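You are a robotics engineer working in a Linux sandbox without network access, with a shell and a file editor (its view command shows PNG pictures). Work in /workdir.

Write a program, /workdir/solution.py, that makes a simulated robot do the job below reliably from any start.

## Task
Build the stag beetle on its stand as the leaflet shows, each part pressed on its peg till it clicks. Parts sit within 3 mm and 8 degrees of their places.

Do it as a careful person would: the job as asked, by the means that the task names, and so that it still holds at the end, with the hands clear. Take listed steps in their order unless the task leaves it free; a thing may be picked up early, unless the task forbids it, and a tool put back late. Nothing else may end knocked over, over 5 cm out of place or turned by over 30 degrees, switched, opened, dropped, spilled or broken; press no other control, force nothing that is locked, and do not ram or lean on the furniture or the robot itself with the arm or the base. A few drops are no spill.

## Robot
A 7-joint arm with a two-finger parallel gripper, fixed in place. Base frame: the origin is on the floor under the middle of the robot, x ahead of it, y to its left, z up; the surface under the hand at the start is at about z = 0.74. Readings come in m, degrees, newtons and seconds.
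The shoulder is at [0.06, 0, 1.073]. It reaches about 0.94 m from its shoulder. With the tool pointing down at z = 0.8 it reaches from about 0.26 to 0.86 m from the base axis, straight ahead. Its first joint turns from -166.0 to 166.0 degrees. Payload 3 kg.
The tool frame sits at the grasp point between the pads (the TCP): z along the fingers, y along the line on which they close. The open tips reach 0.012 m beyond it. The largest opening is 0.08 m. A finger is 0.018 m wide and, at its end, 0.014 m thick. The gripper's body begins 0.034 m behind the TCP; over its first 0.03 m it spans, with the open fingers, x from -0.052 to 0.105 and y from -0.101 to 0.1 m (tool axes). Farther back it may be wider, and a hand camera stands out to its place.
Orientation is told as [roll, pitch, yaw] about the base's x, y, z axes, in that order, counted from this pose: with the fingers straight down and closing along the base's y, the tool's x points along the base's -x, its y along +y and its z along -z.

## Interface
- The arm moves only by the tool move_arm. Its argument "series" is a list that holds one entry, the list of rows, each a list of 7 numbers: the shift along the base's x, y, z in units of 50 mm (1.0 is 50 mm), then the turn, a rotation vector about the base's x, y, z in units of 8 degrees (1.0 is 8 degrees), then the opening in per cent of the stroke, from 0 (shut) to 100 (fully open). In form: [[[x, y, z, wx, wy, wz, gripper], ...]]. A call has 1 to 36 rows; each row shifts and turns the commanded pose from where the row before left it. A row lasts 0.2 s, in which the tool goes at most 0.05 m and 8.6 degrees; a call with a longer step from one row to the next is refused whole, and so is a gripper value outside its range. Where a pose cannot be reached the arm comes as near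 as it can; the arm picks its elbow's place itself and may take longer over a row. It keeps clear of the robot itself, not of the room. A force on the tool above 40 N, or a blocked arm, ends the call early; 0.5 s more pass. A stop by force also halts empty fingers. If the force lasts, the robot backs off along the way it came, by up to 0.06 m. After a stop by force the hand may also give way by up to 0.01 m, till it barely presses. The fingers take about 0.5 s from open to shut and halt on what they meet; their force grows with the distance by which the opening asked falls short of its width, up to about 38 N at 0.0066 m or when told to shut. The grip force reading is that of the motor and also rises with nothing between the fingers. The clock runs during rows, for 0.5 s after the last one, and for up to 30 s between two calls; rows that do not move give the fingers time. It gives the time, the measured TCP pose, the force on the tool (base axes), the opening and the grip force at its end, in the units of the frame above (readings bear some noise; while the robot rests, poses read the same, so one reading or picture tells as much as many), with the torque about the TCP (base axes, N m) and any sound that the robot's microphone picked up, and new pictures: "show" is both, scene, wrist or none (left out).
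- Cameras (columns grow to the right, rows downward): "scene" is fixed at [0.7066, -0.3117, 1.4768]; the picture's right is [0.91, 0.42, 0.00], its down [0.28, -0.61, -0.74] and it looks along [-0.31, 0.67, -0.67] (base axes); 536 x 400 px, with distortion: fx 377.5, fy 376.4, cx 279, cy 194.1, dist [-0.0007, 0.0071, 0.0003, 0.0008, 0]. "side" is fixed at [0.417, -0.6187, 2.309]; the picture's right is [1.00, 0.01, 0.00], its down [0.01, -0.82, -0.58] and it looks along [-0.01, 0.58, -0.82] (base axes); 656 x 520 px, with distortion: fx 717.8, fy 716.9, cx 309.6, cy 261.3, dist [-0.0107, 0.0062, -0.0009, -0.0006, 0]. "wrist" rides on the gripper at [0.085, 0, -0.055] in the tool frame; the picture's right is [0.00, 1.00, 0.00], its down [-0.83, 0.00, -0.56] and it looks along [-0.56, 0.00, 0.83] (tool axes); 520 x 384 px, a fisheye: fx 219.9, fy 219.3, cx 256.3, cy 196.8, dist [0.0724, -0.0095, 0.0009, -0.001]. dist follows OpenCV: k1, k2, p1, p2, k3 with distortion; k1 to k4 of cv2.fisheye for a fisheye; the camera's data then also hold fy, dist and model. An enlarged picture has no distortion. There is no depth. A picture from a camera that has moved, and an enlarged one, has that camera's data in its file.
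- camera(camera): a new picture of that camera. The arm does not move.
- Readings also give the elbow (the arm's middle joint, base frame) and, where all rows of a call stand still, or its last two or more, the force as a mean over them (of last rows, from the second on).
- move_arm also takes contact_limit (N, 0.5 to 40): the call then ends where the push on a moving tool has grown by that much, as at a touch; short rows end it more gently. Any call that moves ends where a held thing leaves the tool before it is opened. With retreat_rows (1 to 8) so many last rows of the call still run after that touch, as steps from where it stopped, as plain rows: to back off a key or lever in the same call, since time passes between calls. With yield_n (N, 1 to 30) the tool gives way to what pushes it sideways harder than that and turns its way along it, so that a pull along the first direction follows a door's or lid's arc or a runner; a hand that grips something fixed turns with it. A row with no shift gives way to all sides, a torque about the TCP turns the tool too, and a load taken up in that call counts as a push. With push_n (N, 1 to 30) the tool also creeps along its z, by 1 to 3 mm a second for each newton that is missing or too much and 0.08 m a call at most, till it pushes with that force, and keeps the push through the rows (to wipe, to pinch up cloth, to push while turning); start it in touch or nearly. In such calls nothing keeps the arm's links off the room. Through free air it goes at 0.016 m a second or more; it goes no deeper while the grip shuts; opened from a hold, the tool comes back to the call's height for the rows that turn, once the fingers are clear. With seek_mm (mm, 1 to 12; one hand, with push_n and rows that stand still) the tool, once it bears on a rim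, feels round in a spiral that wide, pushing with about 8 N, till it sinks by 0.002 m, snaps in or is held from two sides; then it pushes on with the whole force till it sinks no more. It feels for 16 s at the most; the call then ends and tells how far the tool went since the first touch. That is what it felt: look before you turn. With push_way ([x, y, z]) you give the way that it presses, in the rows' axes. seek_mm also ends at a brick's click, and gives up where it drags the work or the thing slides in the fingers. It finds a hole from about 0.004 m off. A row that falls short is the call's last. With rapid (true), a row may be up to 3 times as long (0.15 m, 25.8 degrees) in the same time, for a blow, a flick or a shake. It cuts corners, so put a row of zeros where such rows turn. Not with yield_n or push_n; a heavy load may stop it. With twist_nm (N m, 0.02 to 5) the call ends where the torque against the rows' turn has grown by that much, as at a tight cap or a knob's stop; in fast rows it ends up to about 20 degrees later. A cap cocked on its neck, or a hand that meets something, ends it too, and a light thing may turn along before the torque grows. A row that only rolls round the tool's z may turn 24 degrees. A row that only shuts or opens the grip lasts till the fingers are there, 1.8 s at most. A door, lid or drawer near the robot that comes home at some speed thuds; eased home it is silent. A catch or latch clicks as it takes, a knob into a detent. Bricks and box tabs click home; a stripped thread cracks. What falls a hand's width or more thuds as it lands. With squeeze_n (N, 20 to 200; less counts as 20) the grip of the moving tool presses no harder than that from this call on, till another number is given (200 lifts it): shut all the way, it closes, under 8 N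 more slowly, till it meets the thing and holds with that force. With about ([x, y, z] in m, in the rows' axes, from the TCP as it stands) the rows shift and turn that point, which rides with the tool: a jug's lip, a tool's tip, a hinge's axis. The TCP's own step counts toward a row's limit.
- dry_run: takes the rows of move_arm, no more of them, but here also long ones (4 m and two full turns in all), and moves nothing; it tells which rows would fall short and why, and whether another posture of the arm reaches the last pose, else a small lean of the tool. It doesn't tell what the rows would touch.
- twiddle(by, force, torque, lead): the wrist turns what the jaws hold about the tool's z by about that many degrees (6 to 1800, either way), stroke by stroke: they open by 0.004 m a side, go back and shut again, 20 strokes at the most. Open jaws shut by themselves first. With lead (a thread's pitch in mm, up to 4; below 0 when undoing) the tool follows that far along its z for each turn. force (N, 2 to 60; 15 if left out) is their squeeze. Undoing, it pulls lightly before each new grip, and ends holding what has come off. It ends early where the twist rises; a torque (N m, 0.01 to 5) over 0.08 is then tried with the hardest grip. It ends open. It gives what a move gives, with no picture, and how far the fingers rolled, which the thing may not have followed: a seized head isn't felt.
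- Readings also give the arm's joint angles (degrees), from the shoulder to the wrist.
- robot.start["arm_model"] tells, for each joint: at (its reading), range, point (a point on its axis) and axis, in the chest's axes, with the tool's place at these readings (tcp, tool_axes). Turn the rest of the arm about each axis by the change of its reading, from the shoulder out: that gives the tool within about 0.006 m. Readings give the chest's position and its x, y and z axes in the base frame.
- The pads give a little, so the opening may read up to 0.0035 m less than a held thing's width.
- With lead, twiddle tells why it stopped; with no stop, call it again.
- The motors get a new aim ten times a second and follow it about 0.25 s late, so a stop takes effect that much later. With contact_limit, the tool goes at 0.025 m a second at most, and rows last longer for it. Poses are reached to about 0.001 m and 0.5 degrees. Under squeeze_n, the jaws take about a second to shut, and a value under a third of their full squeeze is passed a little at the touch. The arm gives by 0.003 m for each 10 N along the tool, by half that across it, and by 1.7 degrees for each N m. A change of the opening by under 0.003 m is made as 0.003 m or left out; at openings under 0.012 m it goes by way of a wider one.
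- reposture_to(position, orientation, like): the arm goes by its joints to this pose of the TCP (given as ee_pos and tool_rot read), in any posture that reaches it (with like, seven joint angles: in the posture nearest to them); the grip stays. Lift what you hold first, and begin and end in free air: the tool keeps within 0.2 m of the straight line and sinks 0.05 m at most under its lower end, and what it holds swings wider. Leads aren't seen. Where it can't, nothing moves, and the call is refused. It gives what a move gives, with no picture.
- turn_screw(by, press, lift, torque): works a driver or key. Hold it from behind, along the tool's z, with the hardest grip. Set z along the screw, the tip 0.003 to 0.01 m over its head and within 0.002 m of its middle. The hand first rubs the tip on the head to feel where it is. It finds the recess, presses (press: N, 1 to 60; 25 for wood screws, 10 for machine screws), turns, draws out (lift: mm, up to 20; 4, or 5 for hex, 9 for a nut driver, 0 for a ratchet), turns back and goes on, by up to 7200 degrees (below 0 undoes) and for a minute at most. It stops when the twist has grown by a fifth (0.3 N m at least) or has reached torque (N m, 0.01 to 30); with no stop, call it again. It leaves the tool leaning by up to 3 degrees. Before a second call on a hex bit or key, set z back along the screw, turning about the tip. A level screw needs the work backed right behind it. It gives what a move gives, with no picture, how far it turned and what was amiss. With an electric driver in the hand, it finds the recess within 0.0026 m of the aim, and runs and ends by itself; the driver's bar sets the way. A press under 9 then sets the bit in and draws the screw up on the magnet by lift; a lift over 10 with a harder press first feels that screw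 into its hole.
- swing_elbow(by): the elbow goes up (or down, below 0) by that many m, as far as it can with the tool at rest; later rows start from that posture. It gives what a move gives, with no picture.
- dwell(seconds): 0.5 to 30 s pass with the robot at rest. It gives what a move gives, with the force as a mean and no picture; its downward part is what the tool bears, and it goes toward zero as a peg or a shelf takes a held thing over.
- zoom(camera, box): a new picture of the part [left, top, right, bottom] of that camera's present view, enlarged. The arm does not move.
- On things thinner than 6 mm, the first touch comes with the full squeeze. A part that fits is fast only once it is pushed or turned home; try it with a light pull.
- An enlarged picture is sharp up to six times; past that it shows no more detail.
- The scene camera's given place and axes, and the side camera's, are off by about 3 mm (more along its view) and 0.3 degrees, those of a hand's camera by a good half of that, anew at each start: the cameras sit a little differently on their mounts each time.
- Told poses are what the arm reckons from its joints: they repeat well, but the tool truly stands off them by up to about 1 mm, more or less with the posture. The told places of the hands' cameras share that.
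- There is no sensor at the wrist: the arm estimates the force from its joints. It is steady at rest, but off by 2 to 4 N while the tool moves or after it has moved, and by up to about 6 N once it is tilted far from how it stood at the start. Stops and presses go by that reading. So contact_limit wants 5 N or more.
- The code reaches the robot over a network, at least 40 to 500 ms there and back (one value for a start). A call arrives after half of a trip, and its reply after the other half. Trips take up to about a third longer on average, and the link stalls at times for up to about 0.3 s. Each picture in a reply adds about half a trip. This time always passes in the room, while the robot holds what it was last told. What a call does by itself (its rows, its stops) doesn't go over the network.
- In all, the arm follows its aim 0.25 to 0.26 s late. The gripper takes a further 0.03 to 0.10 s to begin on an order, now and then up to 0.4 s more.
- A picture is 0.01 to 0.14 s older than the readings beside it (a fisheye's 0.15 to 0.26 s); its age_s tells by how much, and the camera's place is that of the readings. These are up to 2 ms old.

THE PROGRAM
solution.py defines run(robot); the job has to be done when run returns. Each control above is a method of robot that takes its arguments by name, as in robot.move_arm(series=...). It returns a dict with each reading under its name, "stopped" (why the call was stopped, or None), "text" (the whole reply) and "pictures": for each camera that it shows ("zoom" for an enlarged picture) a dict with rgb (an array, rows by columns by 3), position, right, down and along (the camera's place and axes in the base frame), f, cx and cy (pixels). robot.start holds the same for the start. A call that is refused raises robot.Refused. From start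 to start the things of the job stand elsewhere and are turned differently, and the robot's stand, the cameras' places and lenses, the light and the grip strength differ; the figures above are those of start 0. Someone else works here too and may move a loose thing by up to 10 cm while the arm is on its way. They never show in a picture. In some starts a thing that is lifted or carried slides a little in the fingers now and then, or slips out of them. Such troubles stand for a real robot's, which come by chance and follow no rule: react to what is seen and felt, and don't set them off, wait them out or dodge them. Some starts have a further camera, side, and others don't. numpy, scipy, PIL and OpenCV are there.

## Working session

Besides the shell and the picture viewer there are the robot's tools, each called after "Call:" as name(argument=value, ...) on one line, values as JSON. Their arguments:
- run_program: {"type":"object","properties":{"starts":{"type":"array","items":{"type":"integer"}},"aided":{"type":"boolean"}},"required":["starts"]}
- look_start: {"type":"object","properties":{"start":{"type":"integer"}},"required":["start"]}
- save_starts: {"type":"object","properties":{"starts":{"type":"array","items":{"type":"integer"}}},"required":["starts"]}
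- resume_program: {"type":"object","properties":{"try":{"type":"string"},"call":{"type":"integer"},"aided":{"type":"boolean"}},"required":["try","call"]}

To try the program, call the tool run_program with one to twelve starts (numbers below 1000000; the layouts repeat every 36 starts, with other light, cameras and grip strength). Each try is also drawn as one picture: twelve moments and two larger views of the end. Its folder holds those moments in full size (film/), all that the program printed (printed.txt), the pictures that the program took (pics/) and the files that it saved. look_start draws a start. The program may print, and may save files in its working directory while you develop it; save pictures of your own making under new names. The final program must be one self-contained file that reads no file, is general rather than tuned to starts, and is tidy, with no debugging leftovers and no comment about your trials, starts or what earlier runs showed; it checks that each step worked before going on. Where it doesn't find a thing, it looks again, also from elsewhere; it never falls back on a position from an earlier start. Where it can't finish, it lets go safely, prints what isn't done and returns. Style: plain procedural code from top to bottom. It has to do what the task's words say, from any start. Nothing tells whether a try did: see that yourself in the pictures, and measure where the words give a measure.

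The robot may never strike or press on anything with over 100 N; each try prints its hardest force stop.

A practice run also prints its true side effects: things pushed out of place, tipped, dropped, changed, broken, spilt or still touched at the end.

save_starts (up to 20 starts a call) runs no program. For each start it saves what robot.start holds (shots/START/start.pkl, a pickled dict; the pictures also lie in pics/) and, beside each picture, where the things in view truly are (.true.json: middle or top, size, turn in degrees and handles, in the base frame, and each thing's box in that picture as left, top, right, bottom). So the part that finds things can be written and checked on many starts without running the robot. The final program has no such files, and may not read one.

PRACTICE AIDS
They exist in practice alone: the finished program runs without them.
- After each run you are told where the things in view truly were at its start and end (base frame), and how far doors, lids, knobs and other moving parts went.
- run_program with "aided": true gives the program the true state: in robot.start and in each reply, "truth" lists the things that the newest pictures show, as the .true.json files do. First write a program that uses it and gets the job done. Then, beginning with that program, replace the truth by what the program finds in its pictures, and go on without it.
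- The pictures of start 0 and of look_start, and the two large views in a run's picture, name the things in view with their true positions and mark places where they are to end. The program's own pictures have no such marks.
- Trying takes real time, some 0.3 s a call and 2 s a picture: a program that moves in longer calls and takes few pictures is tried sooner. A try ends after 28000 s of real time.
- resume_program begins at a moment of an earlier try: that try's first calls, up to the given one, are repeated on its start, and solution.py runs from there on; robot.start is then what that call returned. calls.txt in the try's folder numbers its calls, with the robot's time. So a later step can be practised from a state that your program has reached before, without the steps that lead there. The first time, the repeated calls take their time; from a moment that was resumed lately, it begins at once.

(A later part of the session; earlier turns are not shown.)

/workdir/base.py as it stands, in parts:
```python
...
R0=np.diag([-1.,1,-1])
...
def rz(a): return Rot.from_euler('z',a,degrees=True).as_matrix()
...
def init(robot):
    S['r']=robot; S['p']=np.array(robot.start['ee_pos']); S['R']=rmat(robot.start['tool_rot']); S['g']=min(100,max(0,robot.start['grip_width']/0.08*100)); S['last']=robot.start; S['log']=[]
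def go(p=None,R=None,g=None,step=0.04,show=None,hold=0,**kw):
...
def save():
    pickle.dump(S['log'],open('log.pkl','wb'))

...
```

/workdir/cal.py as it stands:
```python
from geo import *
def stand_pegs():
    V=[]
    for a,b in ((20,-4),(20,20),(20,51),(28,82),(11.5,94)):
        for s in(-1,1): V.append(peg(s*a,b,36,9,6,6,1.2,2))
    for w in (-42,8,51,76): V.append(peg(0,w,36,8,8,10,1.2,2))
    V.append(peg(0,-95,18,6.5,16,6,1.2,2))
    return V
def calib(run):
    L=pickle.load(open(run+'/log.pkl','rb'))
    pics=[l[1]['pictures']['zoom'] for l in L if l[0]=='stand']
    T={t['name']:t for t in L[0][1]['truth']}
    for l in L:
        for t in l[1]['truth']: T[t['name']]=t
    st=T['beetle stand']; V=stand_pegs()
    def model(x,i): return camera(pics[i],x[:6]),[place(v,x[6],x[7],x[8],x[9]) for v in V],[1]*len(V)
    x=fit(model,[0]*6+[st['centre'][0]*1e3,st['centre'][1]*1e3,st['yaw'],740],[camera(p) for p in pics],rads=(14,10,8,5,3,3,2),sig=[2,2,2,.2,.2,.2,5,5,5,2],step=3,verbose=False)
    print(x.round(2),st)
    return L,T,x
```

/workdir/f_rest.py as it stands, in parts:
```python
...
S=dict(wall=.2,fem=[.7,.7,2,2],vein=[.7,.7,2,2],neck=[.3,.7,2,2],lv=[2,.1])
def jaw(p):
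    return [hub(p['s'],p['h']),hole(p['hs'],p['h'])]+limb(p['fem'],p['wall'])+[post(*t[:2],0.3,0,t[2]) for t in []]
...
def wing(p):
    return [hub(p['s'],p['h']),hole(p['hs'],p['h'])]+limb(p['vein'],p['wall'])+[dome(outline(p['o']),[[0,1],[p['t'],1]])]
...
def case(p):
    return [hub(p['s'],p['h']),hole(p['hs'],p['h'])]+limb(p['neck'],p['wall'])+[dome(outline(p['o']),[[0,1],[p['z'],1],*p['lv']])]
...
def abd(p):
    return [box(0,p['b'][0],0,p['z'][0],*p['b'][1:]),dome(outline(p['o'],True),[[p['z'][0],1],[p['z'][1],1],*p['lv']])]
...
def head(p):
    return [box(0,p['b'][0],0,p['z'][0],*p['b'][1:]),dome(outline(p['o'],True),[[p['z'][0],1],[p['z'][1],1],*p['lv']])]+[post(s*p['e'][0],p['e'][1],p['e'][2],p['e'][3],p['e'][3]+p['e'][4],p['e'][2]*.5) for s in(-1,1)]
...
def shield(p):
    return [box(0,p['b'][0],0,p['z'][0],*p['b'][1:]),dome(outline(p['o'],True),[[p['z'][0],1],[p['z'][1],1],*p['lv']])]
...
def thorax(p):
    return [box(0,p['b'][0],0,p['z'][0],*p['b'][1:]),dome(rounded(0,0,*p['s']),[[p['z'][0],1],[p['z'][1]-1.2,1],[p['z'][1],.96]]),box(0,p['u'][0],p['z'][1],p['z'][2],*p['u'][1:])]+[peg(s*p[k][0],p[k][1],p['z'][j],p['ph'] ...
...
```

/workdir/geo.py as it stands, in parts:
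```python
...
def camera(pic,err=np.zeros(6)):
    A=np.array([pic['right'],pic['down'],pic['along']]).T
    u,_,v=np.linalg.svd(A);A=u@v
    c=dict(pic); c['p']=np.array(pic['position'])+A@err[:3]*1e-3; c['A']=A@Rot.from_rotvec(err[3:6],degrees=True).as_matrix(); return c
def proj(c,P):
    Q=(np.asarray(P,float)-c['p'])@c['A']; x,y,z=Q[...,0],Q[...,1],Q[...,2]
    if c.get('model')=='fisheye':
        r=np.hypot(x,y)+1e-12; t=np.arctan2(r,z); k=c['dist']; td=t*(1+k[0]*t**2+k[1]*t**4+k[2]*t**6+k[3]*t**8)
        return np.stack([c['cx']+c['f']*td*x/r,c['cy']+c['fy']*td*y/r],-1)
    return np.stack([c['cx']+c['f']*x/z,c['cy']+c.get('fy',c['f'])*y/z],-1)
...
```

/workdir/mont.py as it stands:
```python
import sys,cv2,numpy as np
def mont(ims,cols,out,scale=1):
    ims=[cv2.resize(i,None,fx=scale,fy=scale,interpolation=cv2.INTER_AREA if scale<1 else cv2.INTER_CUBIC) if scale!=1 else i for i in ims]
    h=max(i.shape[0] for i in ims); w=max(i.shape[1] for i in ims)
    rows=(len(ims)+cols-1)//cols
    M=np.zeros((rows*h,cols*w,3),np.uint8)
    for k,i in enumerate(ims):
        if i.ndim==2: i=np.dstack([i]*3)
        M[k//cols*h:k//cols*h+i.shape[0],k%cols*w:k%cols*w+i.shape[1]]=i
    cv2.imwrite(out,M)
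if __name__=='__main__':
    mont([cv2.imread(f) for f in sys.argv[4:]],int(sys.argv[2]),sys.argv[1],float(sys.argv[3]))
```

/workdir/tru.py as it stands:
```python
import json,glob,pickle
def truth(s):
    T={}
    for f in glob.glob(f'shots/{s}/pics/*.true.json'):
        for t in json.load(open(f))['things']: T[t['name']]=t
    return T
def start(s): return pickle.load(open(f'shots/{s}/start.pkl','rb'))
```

View /workdir/v/a.png

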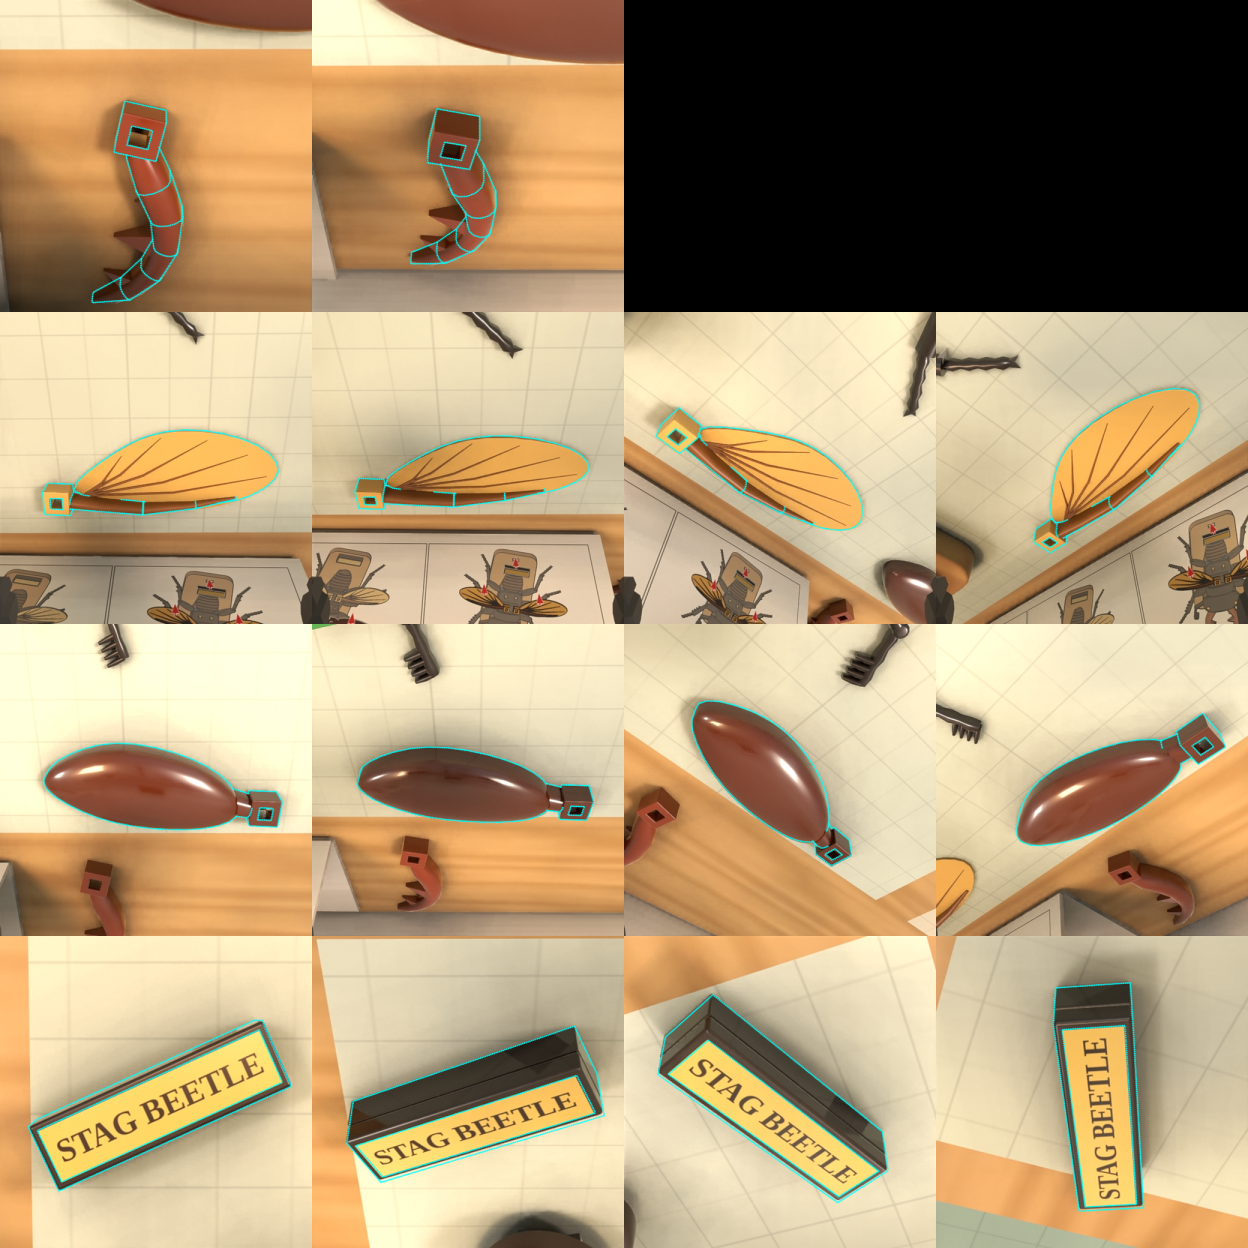

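View /workdir/v/b.png

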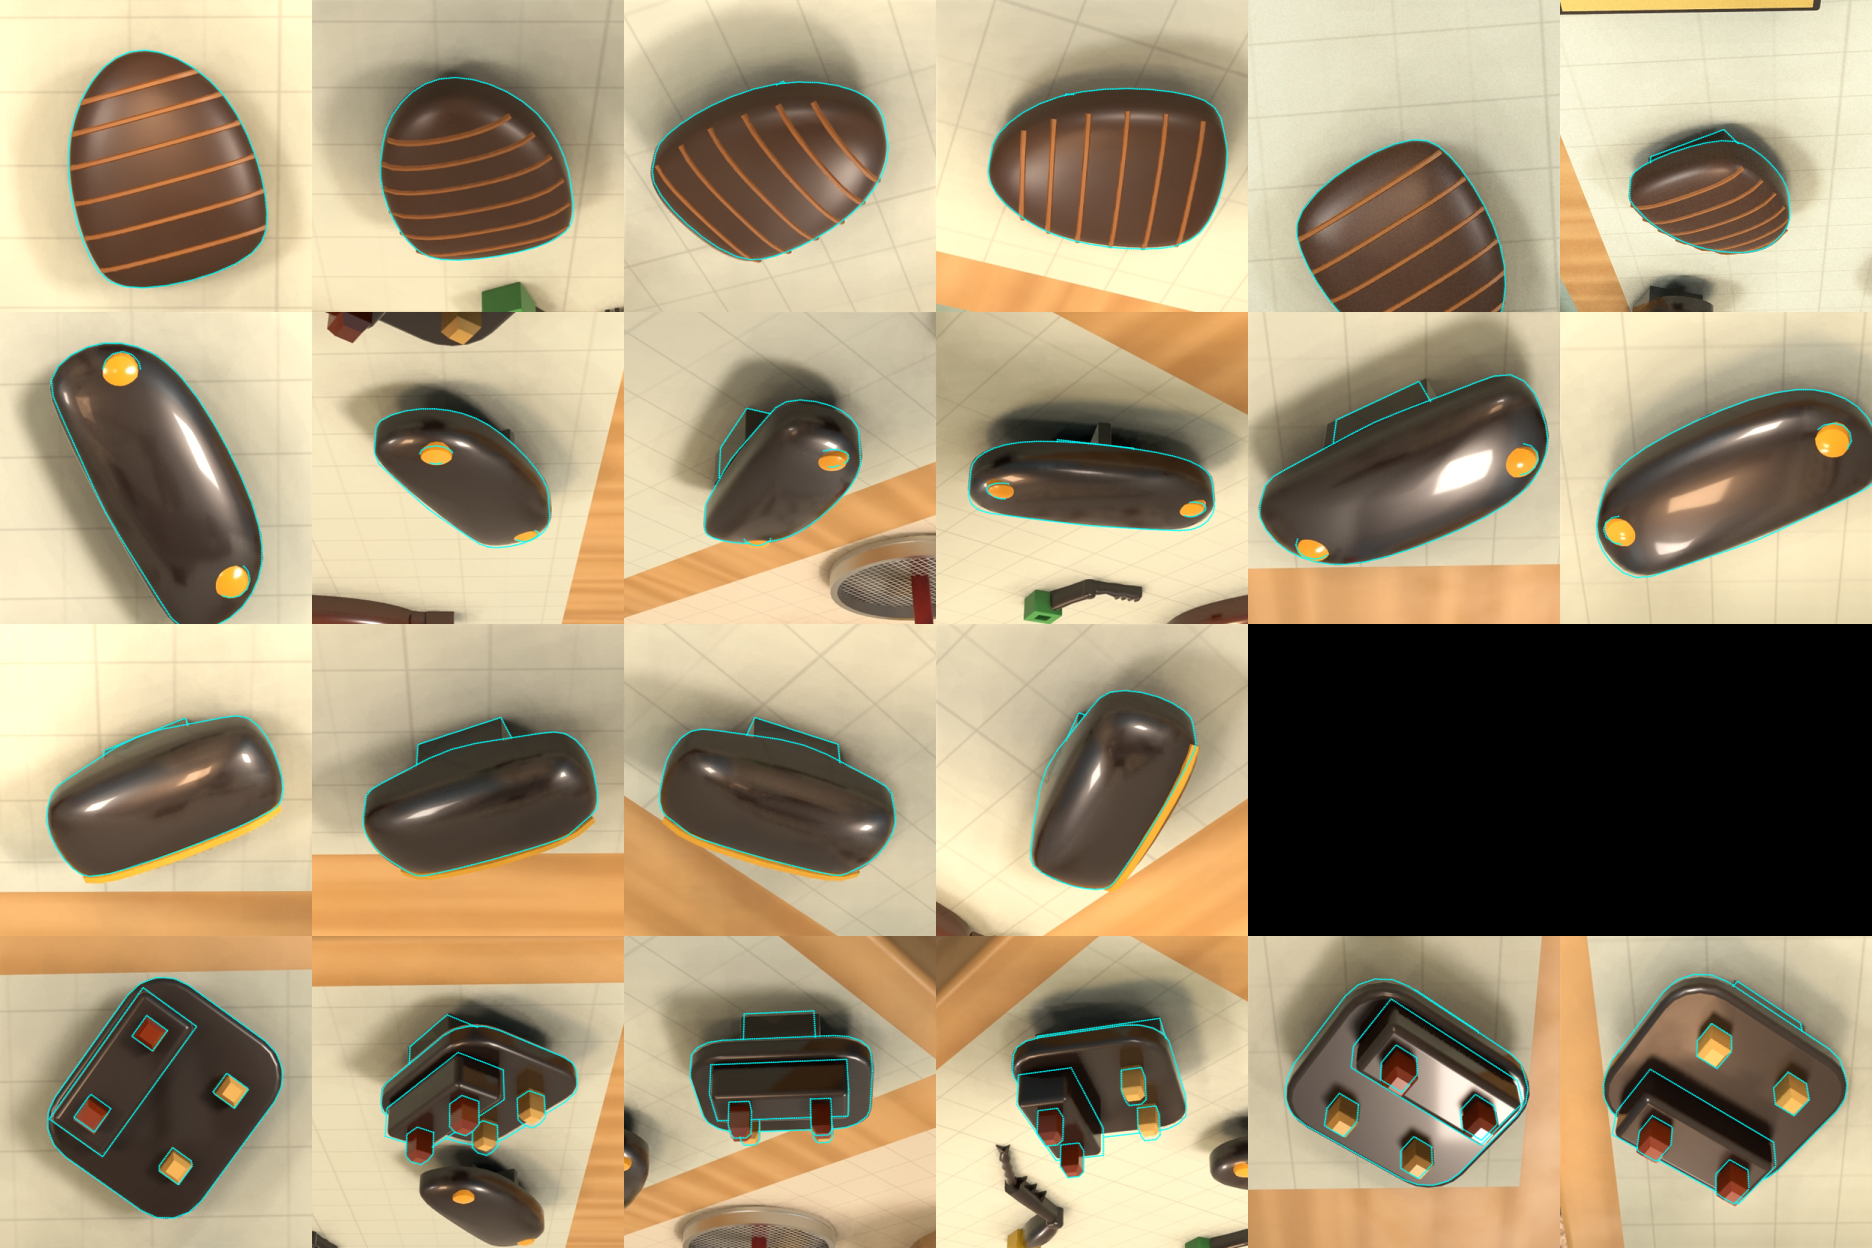

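```bash
cd /workdir
cat > ex1.py <<'E'
def brief(tag,r):
    print(tag,r['t'],np.round(np.array(r['ee_pos'])*1e3,1),r['tool_rot'],r.get('mean force',r['wrist_force']),r['torque'],r['grip_width'],r['grasp_force'],r['stopped'],[l for l in r['text'].split('\n') if not l.startswith(('t:','ee_pos','tool_rot','wrist_f','mean f','torque','grip_w','grasp_f','joint','elbow','chest'))])
def rel(d,g=None,hold=0,**kw):
    g=S['g'] if g is None else g
    r=S['r'].move_arm(series=[[[float(x)/50 for x in d]+[0,0,0,g]]+[[0]*6+[g]]*hold],**kw); S['last']=r;S['g']=g; return r
def shot(tag):
    r=S['r'].zoom(camera='wrist',box=[186,170,326,310]); S['log'].append((tag,r,S['last'])); return r
def run(robot):
    init(robot)
    T={t['name']:t for t in robot.start['truth']}
    so=np.array([0.5062,0.1221,0.74]); sy=-91.17
    for n,o,peg,gp,ga,w in (('right hind leg',(-30.4,48.4),(20,-4),(19,-11),-30,12),('right middle leg',(-45.3,24),(20,20),(21,-1),-3,12)):
        t=T[n]; h=np.array([*t['centre'][:2],0.74])+rz(t['yaw'])@[*o,0]*np.array(1e-3)
        g=h+rz(t['yaw'])@[*gp,0]*np.array(1e-3)+[0,0,0.0135]
        yaw=t['yaw']+ga+180
        R=rz(yaw)@R0
        go(g+[0,0,0.08],R,g=30); go(g+[0,0,0.015]); r=go(g); brief('at',r); shot('at')
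        r=rel([0,0,0],g=0,hold=3); brief('grip',r); shot('grip')
        go(g+[0,0,0.07]); shot('up')
        q=so+rz(sy)@np.array([peg[0]+gp[0],peg[1]+gp[1],36+13.5])*1e-3; R=rz(sy+ga+180)@R0
        go(q+[0,0,0.035],R); go(q+[0,0,0.012]); r=go(q+[0,0,0.011],hold=2); brief('over',r); shot('over')
        if 'hind' in n:
            for k in range(15):
                r=rel([0,0,-1],hold=2); brief('d',r)
                if r['stopped'] or r['wrist_force'][2]>28: break
        else:
            r=rel([0,0,-13],contact_limit=6); brief('touch',r); shot('touch')
            r=rel([0,0,0],hold=5,push_n=20,seek_mm=3); brief('seek',r)
        shot('in')
        r=rel([0,0,0],g=22,hold=3); brief('open',r); shot('open')
        r=go(q+[0,0,0.04]); r=shot('off')
        print([t for t in r['truth'] if t['name'] in (n,'beetle stand')])
        q=so+rz(sy)@np.array([peg[0],peg[1],47+12])*1e-3
        go(q+[0,0,0.02],rz(sy+180)@R0,g=0); r=go(q+[0,0,0.004],hold=2); brief('over',r); shot('press')
        for k in range(12):
            r=rel([0,0,-1],hold=2); brief('p',r)
            if r['stopped'] or r['wrist_force'][2]>26: break
        r=go(q+[0,0,0.06]); r=shot('off')
        print([t for t in r['truth'] if t['name'] in (n,'beetle stand')])
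    save()
E
cat base.py ex1.py > solution.py
```

```text
(no output)
```

Call:
run_program(starts=[7], aided=true)

```text
start 7: the program ran to its end; ended at 96 s after 81 calls; force stops 0; side effects: none; picture: runs/010_start7/film.png
truly, at the start (base frame, m): beetle stand middle [0.507, 0.122, 0.762], turned -91.0 degrees; beetle abdomen middle [0.469, -0.246, 0.751], turned -75.0 degrees; beetle thorax middle [0.374, 0.509, 0.759], turned 143.0 degrees; neck shield middle [0.622, -0.198, 0.754], turned 113.0 degrees; beetle head middle [0.476, 0.513, 0.752], turned 27.0 degrees; name plate middle [0.387, -0.27, 0.747], turned 114.0 degrees; left front leg middle [0.518, 0.253, 0.746], turned -82.0 degrees; left middle leg middle [0.429, 0.379, 0.746], turned -80.0 degrees; left hind leg middle [0.39, 0.275, 0.746], turned -120.0 degrees; left jaw middle [0.719, 0.408, 0.746], turned -104.0 degrees; left feeler middle [0.556, 0.406, 0.746], turned -78.0 degrees; left wing middle [0.621, 0.281, 0.745], turned -93.0 degrees; left wing case middle [0.632, 0.444, 0.748], turned 87.0 degrees; right front leg middle [0.527, 0.0, 0.746], turned -90.0 degrees; right middle leg middle [0.42, -0.133, 0.746], turned -77.0 degrees; right hind leg middle [0.39, -0.025, 0.746], turned -51.0 degrees
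truly, at the end (base frame, m): beetle stand middle [0.504, 0.119, 0.762], turned -92.0 degrees; beetle abdomen middle [0.469, -0.246, 0.751], turned -75.0 degrees; beetle thorax middle [0.374, 0.509, 0.759], turned 143.0 degrees; neck shield middle [0.622, -0.198, 0.754], turned 113.0 degrees; beetle head middle [0.476, 0.513, 0.752], turned 27.0 degrees; name plate middle [0.387, -0.27, 0.747], turned 114.0 degrees; left front leg middle [0.518, 0.253, 0.746], turned -82.0 degrees; left middle leg middle [0.429, 0.379, 0.746], turned -80.0 degrees; left hind leg middle [0.39, 0.275, 0.746], turned -120.0 degrees; left jaw middle [0.719, 0.408, 0.746], turned -104.0 degrees; left feeler middle [0.556, 0.406, 0.746], turned -78.0 degrees; left wing middle [0.621, 0.281, 0.745], turned -93.0 degrees; left wing case middle [0.632, 0.444, 0.748], turned 87.0 degrees; right front leg middle [0.527, 0.0, 0.746], turned -90.0 degrees; right middle leg middle [0.495, 0.055, 0.782], turned -94.0 degrees; right hind leg middle [0.447, 0.074, 0.783], turned -97.0 degrees
ommanded pose now lies on the row's line, as far along as the tool got"]
seek 72.2 [519.4  78.7 789.8] [-0.3, 0.0, 84.8] [0.35, 0.25, 8.41] [-0.2, -0.27, 0.0] 0.0114 25.1 stopped in row 6: it sank and bears again, or is held from two sides; the commanded pose is now the measured one ['the tool went since the first touch: [-0.0051, -0.0034, -0.0012]', 'heard: snap', 'stopped in row 6: it sank and bears again, or is held from two sides; the commanded pose is now the measured one']
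open 74.0 [519.9  78.9 790. ] [-0.3, 0.0, 84.9] [-0.05, 0.42, 0.42] [-0.03, 0.04, 0.05] 0.0174 0.1 None []
[{'name': 'beetle stand', 'centre': [0.504, 0.119, 0.762], 'size': [0.11, 0.225, 0.045], 'yaw': -92.0, 'tilt': 0, 'foot_top_z': [0.74, 0.785]}, {'name': 'right middle leg', 'centre': [0.495, 0.055, 0.782], 'size': [0.104, 0.06, 0.012], 'yaw': -94.0, 'tilt': 0, 'foot_top_z': [0.776, 0.788]}]
over 78.2 [525.5 101.4 802.1] [0.2, 0.3, 88.7] [-0.67, 1.11, 0.68] [-0.17, -0.03, 0.04] 0.0 17.7 None []
p 79.8 [525.5 101.5 802.2] [0.2, 0.3, 88.7] [-0.77, 1.0, 1.45] [-0.17, 0.0, 0.04] 0.0 17.0 None []
p 81.1 [525.5 101.4 800.7] [0.2, 0.3, 88.7] [-0.39, -1.73, 1.0] [0.11, 0.01, 0.05] 0.0 17.4 None []
p 82.5 [525.6 101.6 800.1] [0.1, 0.3, 88.7] [-1.02, -0.82, 1.75] [0.01, -0.01, 0.08] 0.0 17.4 None []
p 83.8 [525.7 101.5 800.1] [0.1, 0.3, 88.7] [-1.26, -0.92, 3.43] [0.04, -0.02, 0.09] 0.0 17.1 None []
p 85.1 [525.7 101.5 800. ] [0.1, 0.3, 88.7] [-2.04, -1.23, 6.02] [0.03, 0.01, 0.06] 0.0 17.5 None []
p 86.4 [525.8 101.5 800. ] [0.1, 0.3, 88.7] [-2.95, -1.48, 8.74] [0.01, 0.01, 0.06] 0.0 17.2 None []
p 87.7 [525.8 101.5 800. ] [0.1, 0.3, 88.6] [-3.73, -1.75, 11.34] [0.02, 0.06, 0.07] 0.0 17.5 None []
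p 89.0 [525.9 101.5 800. ] [0.1, 0.3, 88.6] [-4.55, -2.02, 13.96] [0.01, 0.05, 0.05] 0.0 17.3 None []
p 90.3 [526.1 101.4 800. ] [0.1, 0.3, 88.6] [-5.4, -2.29, 16.59] [0.02, 0.07, 0.03] 0.0 17.1 None []
p 91.6 [526.2 101.3 800. ] [0.1, 0.3, 88.5] [-6.26, -2.49, 19.27] [-0.01, 0.08, 0.02] 0.0 17.9 None []
p 93.0 [526.4 101.3 800. ] [0.1, 0.3, 88.5] [-7.08, -2.72, 21.94] [-0.04, 0.1, 0.01] 0.0 16.8 None []
p 94.3 [526.5 101.2 799.9] [-0.1, 0.2, 88.5] [-5.27, -2.16, 23.58] [-0.03, 0.09, -0.02] 0.0 17.4 None []
[{'name': 'beetle stand', 'centre': [0.504, 0.119, 0.762], 'size': [0.11, 0.225, 0.045], 'yaw': -92.0, 'tilt': 0, 'foot_top_z': [0.74, 0.785]}, {'name': 'right middle leg', 'centre': [0.495, 0.055, 0.782], 'size': [0.104, 0.06, 0.012], 'yaw': -94.0, 'tilt': 0, 'foot_top_z': [0.776, 0.788]}]
```

```bash
cd /workdir; d=$(ls -d runs/*_start7 | tail -1); cut -c1-330 $d/printed.txt; python3 mont.py v/a.png 6 0.55 $d/pics/*zoom.png
```

```text
at 5.5 [411.1   8.4 753. ] [0.2, -0.4, 99.2] [0.3, -2.2, -1.2] [0.06, 0.03, 0.02] 0.0234 0.1 None []
grip 7.5 [411.    8.4 753.1] [0.2, -0.4, 99.2] [0.17, -1.67, -1.99] [0.08, 0.07, 0.02] 0.0117 24.9 None []
over 13.4 [490.3  83.  801.1] [0.0, 0.0, 58.9] [-0.14, 1.99, 0.94] [-0.17, -0.02, 0.07] 0.0117 25.5 None []
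d 15.1 [490.4  83.  799.7] [0.0, 0.0, 58.9] [0.66, 1.44, 0.56] [-0.17, 0.03, 0.12] 0.0117 25.1 None []
d 16.4 [490.3  83.1 798.5] [0.0, 0.0, 58.9] [1.23, 2.05, -0.04] [-0.21, 0.13, 0.1] 0.0117 25.2 None []
d 17.7 [490.2  83.  798.1] [0.0, 0.0, 58.9] [0.27, 1.81, 0.14] [-0.16, 0.02, 0.1] 0.0117 25.3 None []
d 19.0 [490.2  82.9 797.8] [0.0, -0.1, 58.9] [0.12, 2.05, 1.21] [-0.17, 0.02, 0.12] 0.0117 25.4 None []
d 20.3 [490.4  82.5 795.9] [0.0, 0.0, 58.8] [-0.62, 1.33, 1.27] [-0.13, -0.06, 0.11] 0.0117 25.3 None []
d 21.6 [489.7  83.9 795. ] [0.0, 0.0, 58.9] [-0.84, 2.29, 0.52] [-0.04, -0.04, 0.19] 0.0117 25.3 None []
d 22.9 [490.   83.7 794.6] [0.0, -0.1, 59.0] [-1.0, 5.12, 0.88] [-0.1, 0.02, 0.18] 0.0117 25.4 None []
d 24.2 [490.3  84.  792.7] [0.0, -0.1, 58.9] [-0.96, 2.8, 1.2] [-0.05, -0.08, 0.11] 0.0117 25.5 None []
d 25.6 [490.5  83.9 792.2] [0.0, -0.1, 59.0] [-0.93, 4.5, 2.19] [-0.11, -0.01, 0.1] 0.0117 25.1 None []
d 26.9 [490.6  83.8 790.8] [0.0, -0.1, 59.0] [-1.4, 2.72, 0.61] [0.04, -0.11, 0.11] 0.0117 25.0 None []
d 28.2 [490.6  83.9 790.8] [-0.1, -0.1, 58.8] [0.9, 1.51, 0.74] [0.05, -0.13, 0.06] 0.0117 25.2 None []
d 29.6 [490.8  83.8 789.6] [-0.1, -0.1, 58.8] [0.49, 0.46, 2.81] [0.14, -0.2, 0.07] 0.0117 24.2 None []
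d 30.9 [490.3  83.9 788.8] [0.0, -0.1, 58.8] [-0.41, 0.62, 3.17] [0.08, -0.2, 0.04] 0.0117 24.9 None []
d 32.2 [490.3  83.9 788.8] [0.1, -0.1, 58.9] [-2.81, -0.22, 6.21] [0.13, -0.18, 0.09] 0.0117 25.1 None []
d 33.5 [490.3  83.9 788.7] [0.1, -0.2, 58.9] [-3.73, -0.31, 9.04] [0.15, -0.15, 0.11] 0.0117 25.0 None []
open 36.0 [490.2  83.8 788.8] [0.1, -0.2, 58.9] [-0.65, -0.21, -0.08] [0.0, -0.04, 0.05] 0.0177 0.0 None []
[{'name': 'beetle stand', 'centre': [0.507, 0.122, 0.762], 'size': [0.11, 0.225, 0.045], 'yaw': -91.0, 'tilt': 0, 'foot_top_z': [0.74, 0.785]}, {'name': 'right hind leg', 'centre': [0.454, 0.073, 0.768], 'size': [0.076, 0.108, 0.012], 'yaw': -89.0, 'tilt': 34, 'foot_top_z': [0.741, 0.795]}]
over 40.5 [502.3 103.5 807. ] [-0.1, -0.1, 88.8] [-1.38, 3.58, 11.86] [0.04, 0.06, 0.04] 0.0 19.2 None []
p 42.1 [502.4 103.5 806.9] [-0.1, 0.0, 88.9] [-3.37, 2.62, 15.3] [0.03, 0.13, 0.07] 0.0 19.6 None []
p 43.4 [502.4 103.6 806.8] [-0.1, -0.1, 88.9] [-4.21, 2.34, 17.96] [0.04, 0.14, 0.07] 0.0 19.8 None []
p 44.7 [502.4 103.6 806.8] [-0.1, -0.1, 88.9] [-4.9, 2.17, 20.25] [0.03, 0.15, 0.07] 0.0 19.0 None []
p 46.0 [502.4 103.7 806.7] [-0.1, -0.1, 88.9] [-4.99, 2.34, 20.62] [0.02, 0.16, 0.05] 0.0 19.3 None []
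p 47.3 [502.4 103.9 806.7] [-0.1, -0.1, 88.9] [-5.92, 2.03, 23.33] [0.02, 0.15, 0.05] 0.0 19.6 None []
p 48.6 [502.4 104.  806.6] [-0.2, -0.1, 88.8] [-4.08, 2.57, 25.23] [0.01, 0.14, 0.0] 0.0 19.8 None []
p 49.9 [502.5 104.7 806.4] [-0.2, -0.2, 89.0] [-5.21, 3.37, 27.81] [0.01, 0.19, 0.11] 0.0 19.8 None []
[{'name': 'beetle stand', 'centre': [0.507, 0.122, 0.762], 'size': [0.11, 0.225, 0.045], 'yaw': -91.0, 'tilt': 0, 'foot_top_z': [0.74, 0.785]}, {'name': 'right hind leg', 'centre': [0.453, 0.073, 0.783], 'size': [0.076, 0.108, 0.012], 'yaw': -91.0, 'tilt': 0, 'foot_top_z': [0.777, 0.789]}]
at 55.3 [ 437.1 -103.4  753.6] [0.3, 0.1, 100.2] [-0.7, 1.8, 1.9] [-0.23, 0.0, 0.1] 0.024 0.1 None []
grip 57.3 [ 437.  -103.3  753.7] [0.3, 0.1, 100.2] [-1.2, 2.0, 2.14] [-0.26, -0.06, 0.1] 0.0114 25.0 None []
over 63.1 [524.2  81.1 801.1] [-0.2, -0.2, 85.5] [-0.39, 0.29, -0.05] [0.0, -0.08, 0.09] 0.0114 24.4 None []
touch 64.9 [524.6  82.  791.1] [-0.2, -0.2, 85.5] [-1.5, -0.1, 3.4] [0.07, -0.08, 0.03] 0.0114 24.4 stopped in row 1: the force on the tool changed by as much as was asked; the commanded pose now lies on the row's line, as far along as the tool got ["stopped in row 1: the force on the tool changed by as much as was asked; the co
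seek 72.2 [519.4  78.7 789.8] [-0.3, 0.0, 84.8] [0.35, 0.25, 8.41] [-0.2, -0.27, 0.0] 0.0114 25.1 stopped in row 6: it sank and bears again, or is held from two sides; the commanded pose is now the measured one ['the tool went since the first touch: [-0.0051, -0.0034, -0.0012]', 'heard: snap', 'stopped in row 6: it sank and bear
open 74.0 [519.9  78.9 790. ] [-0.3, 0.0, 84.9] [-0.05, 0.42, 0.42] [-0.03, 0.04, 0.05] 0.0174 0.1 None []
[{'name': 'beetle stand', 'centre': [0.504, 0.119, 0.762], 'size': [0.11, 0.225, 0.045], 'yaw': -92.0, 'tilt': 0, 'foot_top_z': [0.74, 0.785]}, {'name': 'right middle leg', 'centre': [0.495, 0.055, 0.782], 'size': [0.104, 0.06, 0.012], 'yaw': -94.0, 'tilt': 0, 'foot_top_z': [0.776, 0.788]}]
over 78.2 [525.5 101.4 802.1] [0.2, 0.3, 88.7] [-0.67, 1.11, 0.68] [-0.17, -0.03, 0.04] 0.0 17.7 None []
p 79.8 [525.5 101.5 802.2] [0.2, 0.3, 88.7] [-0.77, 1.0, 1.45] [-0.17, 0.0, 0.04] 0.0 17.0 None []
p 81.1 [525.5 101.4 800.7] [0.2, 0.3, 88.7] [-0.39, -1.73, 1.0] [0.11, 0.01, 0.05] 0.0 17.4 None []
p 82.5 [525.6 101.6 800.1] [0.1, 0.3, 88.7] [-1.02, -0.82, 1.75] [0.01, -0.01, 0.08] 0.0 17.4 None []
p 83.8 [525.7 101.5 800.1] [0.1, 0.3, 88.7] [-1.26, -0.92, 3.43] [0.04, -0.02, 0.09] 0.0 17.1 None []
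p 85.1 [525.7 101.5 800. ] [0.1, 0.3, 88.7] [-2.04, -1.23, 6.02] [0.03, 0.01, 0.06] 0.0 17.5 None []
p 86.4 [525.8 101.5 800. ] [0.1, 0.3, 88.7] [-2.95, -1.48, 8.74] [0.01, 0.01, 0.06] 0.0 17.2 None []
p 87.7 [525.8 101.5 800. ] [0.1, 0.3, 88.6] [-3.73, -1.75, 11.34] [0.02, 0.06, 0.07] 0.0 17.5 None []
p 89.0 [525.9 101.5 800. ] [0.1, 0.3, 88.6] [-4.55, -2.02, 13.96] [0.01, 0.05, 0.05] 0.0 17.3 None []
p 90.3 [526.1 101.4 800. ] [0.1, 0.3, 88.6] [-5.4, -2.29, 16.59] [0.02, 0.07, 0.03] 0.0 17.1 None []
p 91.6 [526.2 101.3 800. ] [0.1, 0.3, 88.5] [-6.26, -2.49, 19.27] [-0.01, 0.08, 0.02] 0.0 17.9 None []
p 93.0 [526.4 101.3 800. ] [0.1, 0.3, 88.5] [-7.08, -2.72, 21.94] [-0.04, 0.1, 0.01] 0.0 16.8 None []
p 94.3 [526.5 101.2 799.9] [-0.1, 0.2, 88.5] [-5.27, -2.16, 23.58] [-0.03, 0.09, -0.02] 0.0 17.4 None []
[{'name': 'beetle stand', 'centre': [0.504, 0.119, 0.762], 'size': [0.11, 0.225, 0.045], 'yaw': -92.0, 'tilt': 0, 'foot_top_z': [0.74, 0.785]}, {'name': 'right middle leg', 'centre': [0.495, 0.055, 0.782], 'size': [0.104, 0.06, 0.012], 'yaw': -94.0, 'tilt': 0, 'foot_top_z': [0.776, 0.788]}]
```

View /workdir/v/a.png

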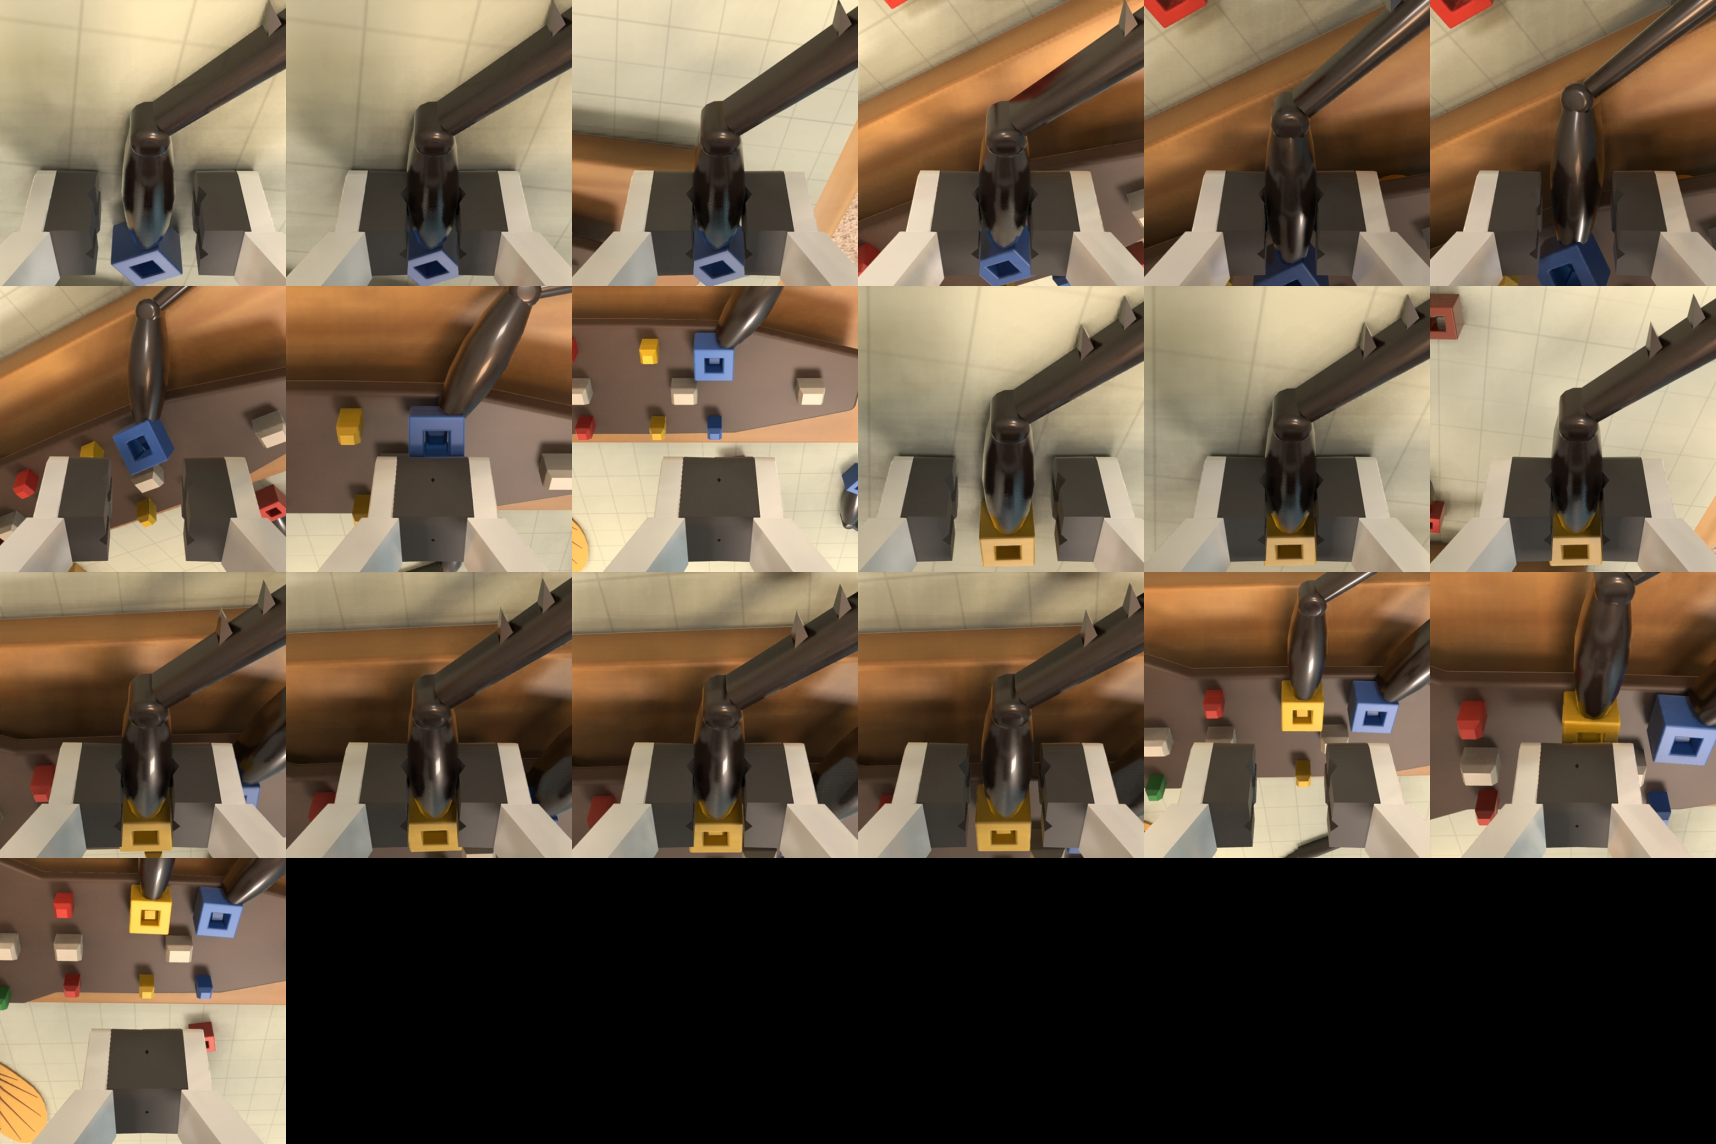

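```bash
cd /workdir
cat > mat0.py <<'E'
from geo import *
from tru import *
import time
def cam_mm(p):
    c=camera(p); c['p']=c['p']*1000; return c
def top_view(c,T,xr,yr,res,z=0):
    X,Y=np.meshgrid(np.arange(*xr,res),np.arange(*yr,res)); P=np.stack([X,Y,0*X+z],-1)@T[:3,:3].T+T[:3,3]
    uv=proj(c,P).astype(np.float32); h,w=c['rgb'].shape[:2]
    ok=(uv>=0).all(-1)&(uv<[w-1,h-1]).all(-1)&((P-c['p'])@c['A'][:,2]>0.35*np.linalg.norm(P-c['p'],axis=-1))
    return cv2.remap(c['rgb'],uv[...,0],uv[...,1],cv2.INTER_LINEAR),ok
def pose(x,y,z,a):
    T=np.eye(4);T[:3,:3]=rz(a);T[:3,3]=x,y,z;return T
def find_mat(cams):
    res=6; best=(-9,)
    x,y=np.meshgrid(np.arange(-480,481,res),np.arange(-186,241,res))
    inner=(abs(x)<420)&(abs(y)<150)
    rim=inner&((abs(x)>390)|(abs(y)>120))
    strip=((abs(x)>436)&(abs(x)<452)&(abs(y)<160))|((y<-164)&(y>-178))
    back=(y>166)&((abs(x)>240)|(y<178))
    K=(strip/strip.sum()+back/back.sum()-rim/rim.sum()-inner/inner.sum()).astype(np.float32)
    for yaw in range(-200,21,2):
        T=pose(0,0,740,yaw); tot=0
        for c in cams:
            im,ok=top_view(c,T,(-1000,1000),(100,1050),res); im=im.astype(np.float32)+10
            w=np.log(im[...,0]/im[...,2]); w=np.clip((w-np.percentile(w[ok],25))/0.5,0,1) if ok.any() else 0*w
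            tot=tot+cv2.matchTemplate(np.where(ok,w-0.3,0).astype(np.float32),K,cv2.TM_CCORR)
        _,s,_,(u,v)=cv2.minMaxLoc(tot)
        if s>best[0]: best=(s,yaw,T@pose(-1000+u*res+480,100+v*res+186,0,0))
    return best
if __name__=='__main__':
  for s in range(36):
    d=start(s); t=time.time(); sc,yaw,T=find_mat([cam_mm(d['pictures'][k]) for k in ('scene','wrist')]); st=truth(s)['beetle stand']
    print(s,round(sc,2),yaw,T[:2,3].round(),(np.linalg.inv(T)@np.r_[np.array(st['centre'])*1e3,1])[:2].round(),st['yaw']-yaw,round(time.time()-t,1))
E
python3 mat0.py
```

```text
0 2.52 -44 [408. 437.] [-13. -35.] -2.0 1.7
1 3.04 -90 [550.  76.] [1. 4.] 3.0 1.7
2 2.63 -44 [400. 445.] [ 12. -48.] -3.0 1.6
3 2.74 -46 [364. 407.] [-14. -33.] 1.0 1.7
4 2.53 -44 [401. 369.] [ 12. -37.] -5.0 1.6
5 2.48 -46 [440. 405.] [-8.  4.] 3.0 1.7
6 2.45 -46 [511. 340.] [ 14. -48.] -4.0 1.6
7 2.78 -90 [502. 136.] [14.  5.] -1.0 1.6
8 2.62 -90 [544. 178.] [  3. -21.] 0.0 1.5
9 2.61 -90 [598. 166.] [ -1. -12.] -5.0 1.6
10 2.56 -44 [400. 445.] [ 15. -35.] -7.0 1.6
11 2.34 -44 [408. 437.] [-2. -8.] -5.0 1.6
12 2.69 -90 [502.  76.] [ 10. -49.] 5.0 1.6
13 2.65 -90 [550. 172.] [  3. -33.] 6.0 1.6
14 2.0 -44 [303. 406.] [ 2. 17.] 1.0 1.6
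15 2.48 -44 [365. 479.] [20.  8.] -4.0 1.7
16 2.56 -44 [369. 483.] [-5. 32.] -5.0 1.7
17 2.5 -46 [402. 436.] [ -2. -33.] -4.0 1.7
18 2.3 -44 [264. 443.] [-5. -6.] -2.0 1.7
19 2.56 -44 [335. 508.] [-22. -28.] -1.0 1.7
20 2.74 -90 [496. 124.] [  0. -26.] 2.0 1.6
21 2.8 -46 [440. 414.] [-4. -6.] -1.0 1.7
22 2.43 -44 [336. 432.] [-16. -37.] -6.0 1.6
23 2.78 -46 [297. 476.] [  8. -38.] 5.0 1.7
24 2.18 -46 [444. 401.] [-10.  44.] -7.0 1.6
25 2.67 -46 [578. 271.] [ -4. -33.] 3.0 1.7
26 2.71 -90 [502. 136.] [ 15. -43.] -3.0 1.6
27 2.64 -134 [ 511. -263.] [ -1. -24.] -4.0 1.6
28 2.5 -46 [330. 441.] [ -3. -18.] 5.0 1.5
29 2.33 -46 [407. 448.] [ 3. -9.] -3.0 1.6
30 2.62 -44 [400. 445.] [  4. -31.] 2.0 1.5
31 3.05 -90 [646. 130.] [  6. -32.] -1.0 1.6
32 2.44 -90 [652. 118.] [-22.  -3.] 2.0 1.5
33 2.24 -46 [321. 373.] [  4. -47.] 6.0 1.6
34 2.44 -46 [510. 264.] [  3. -20.] -3.0 1.5
35 2.83 -90 [646. 130.] [ 22. -23.] 1.0 1.6
```

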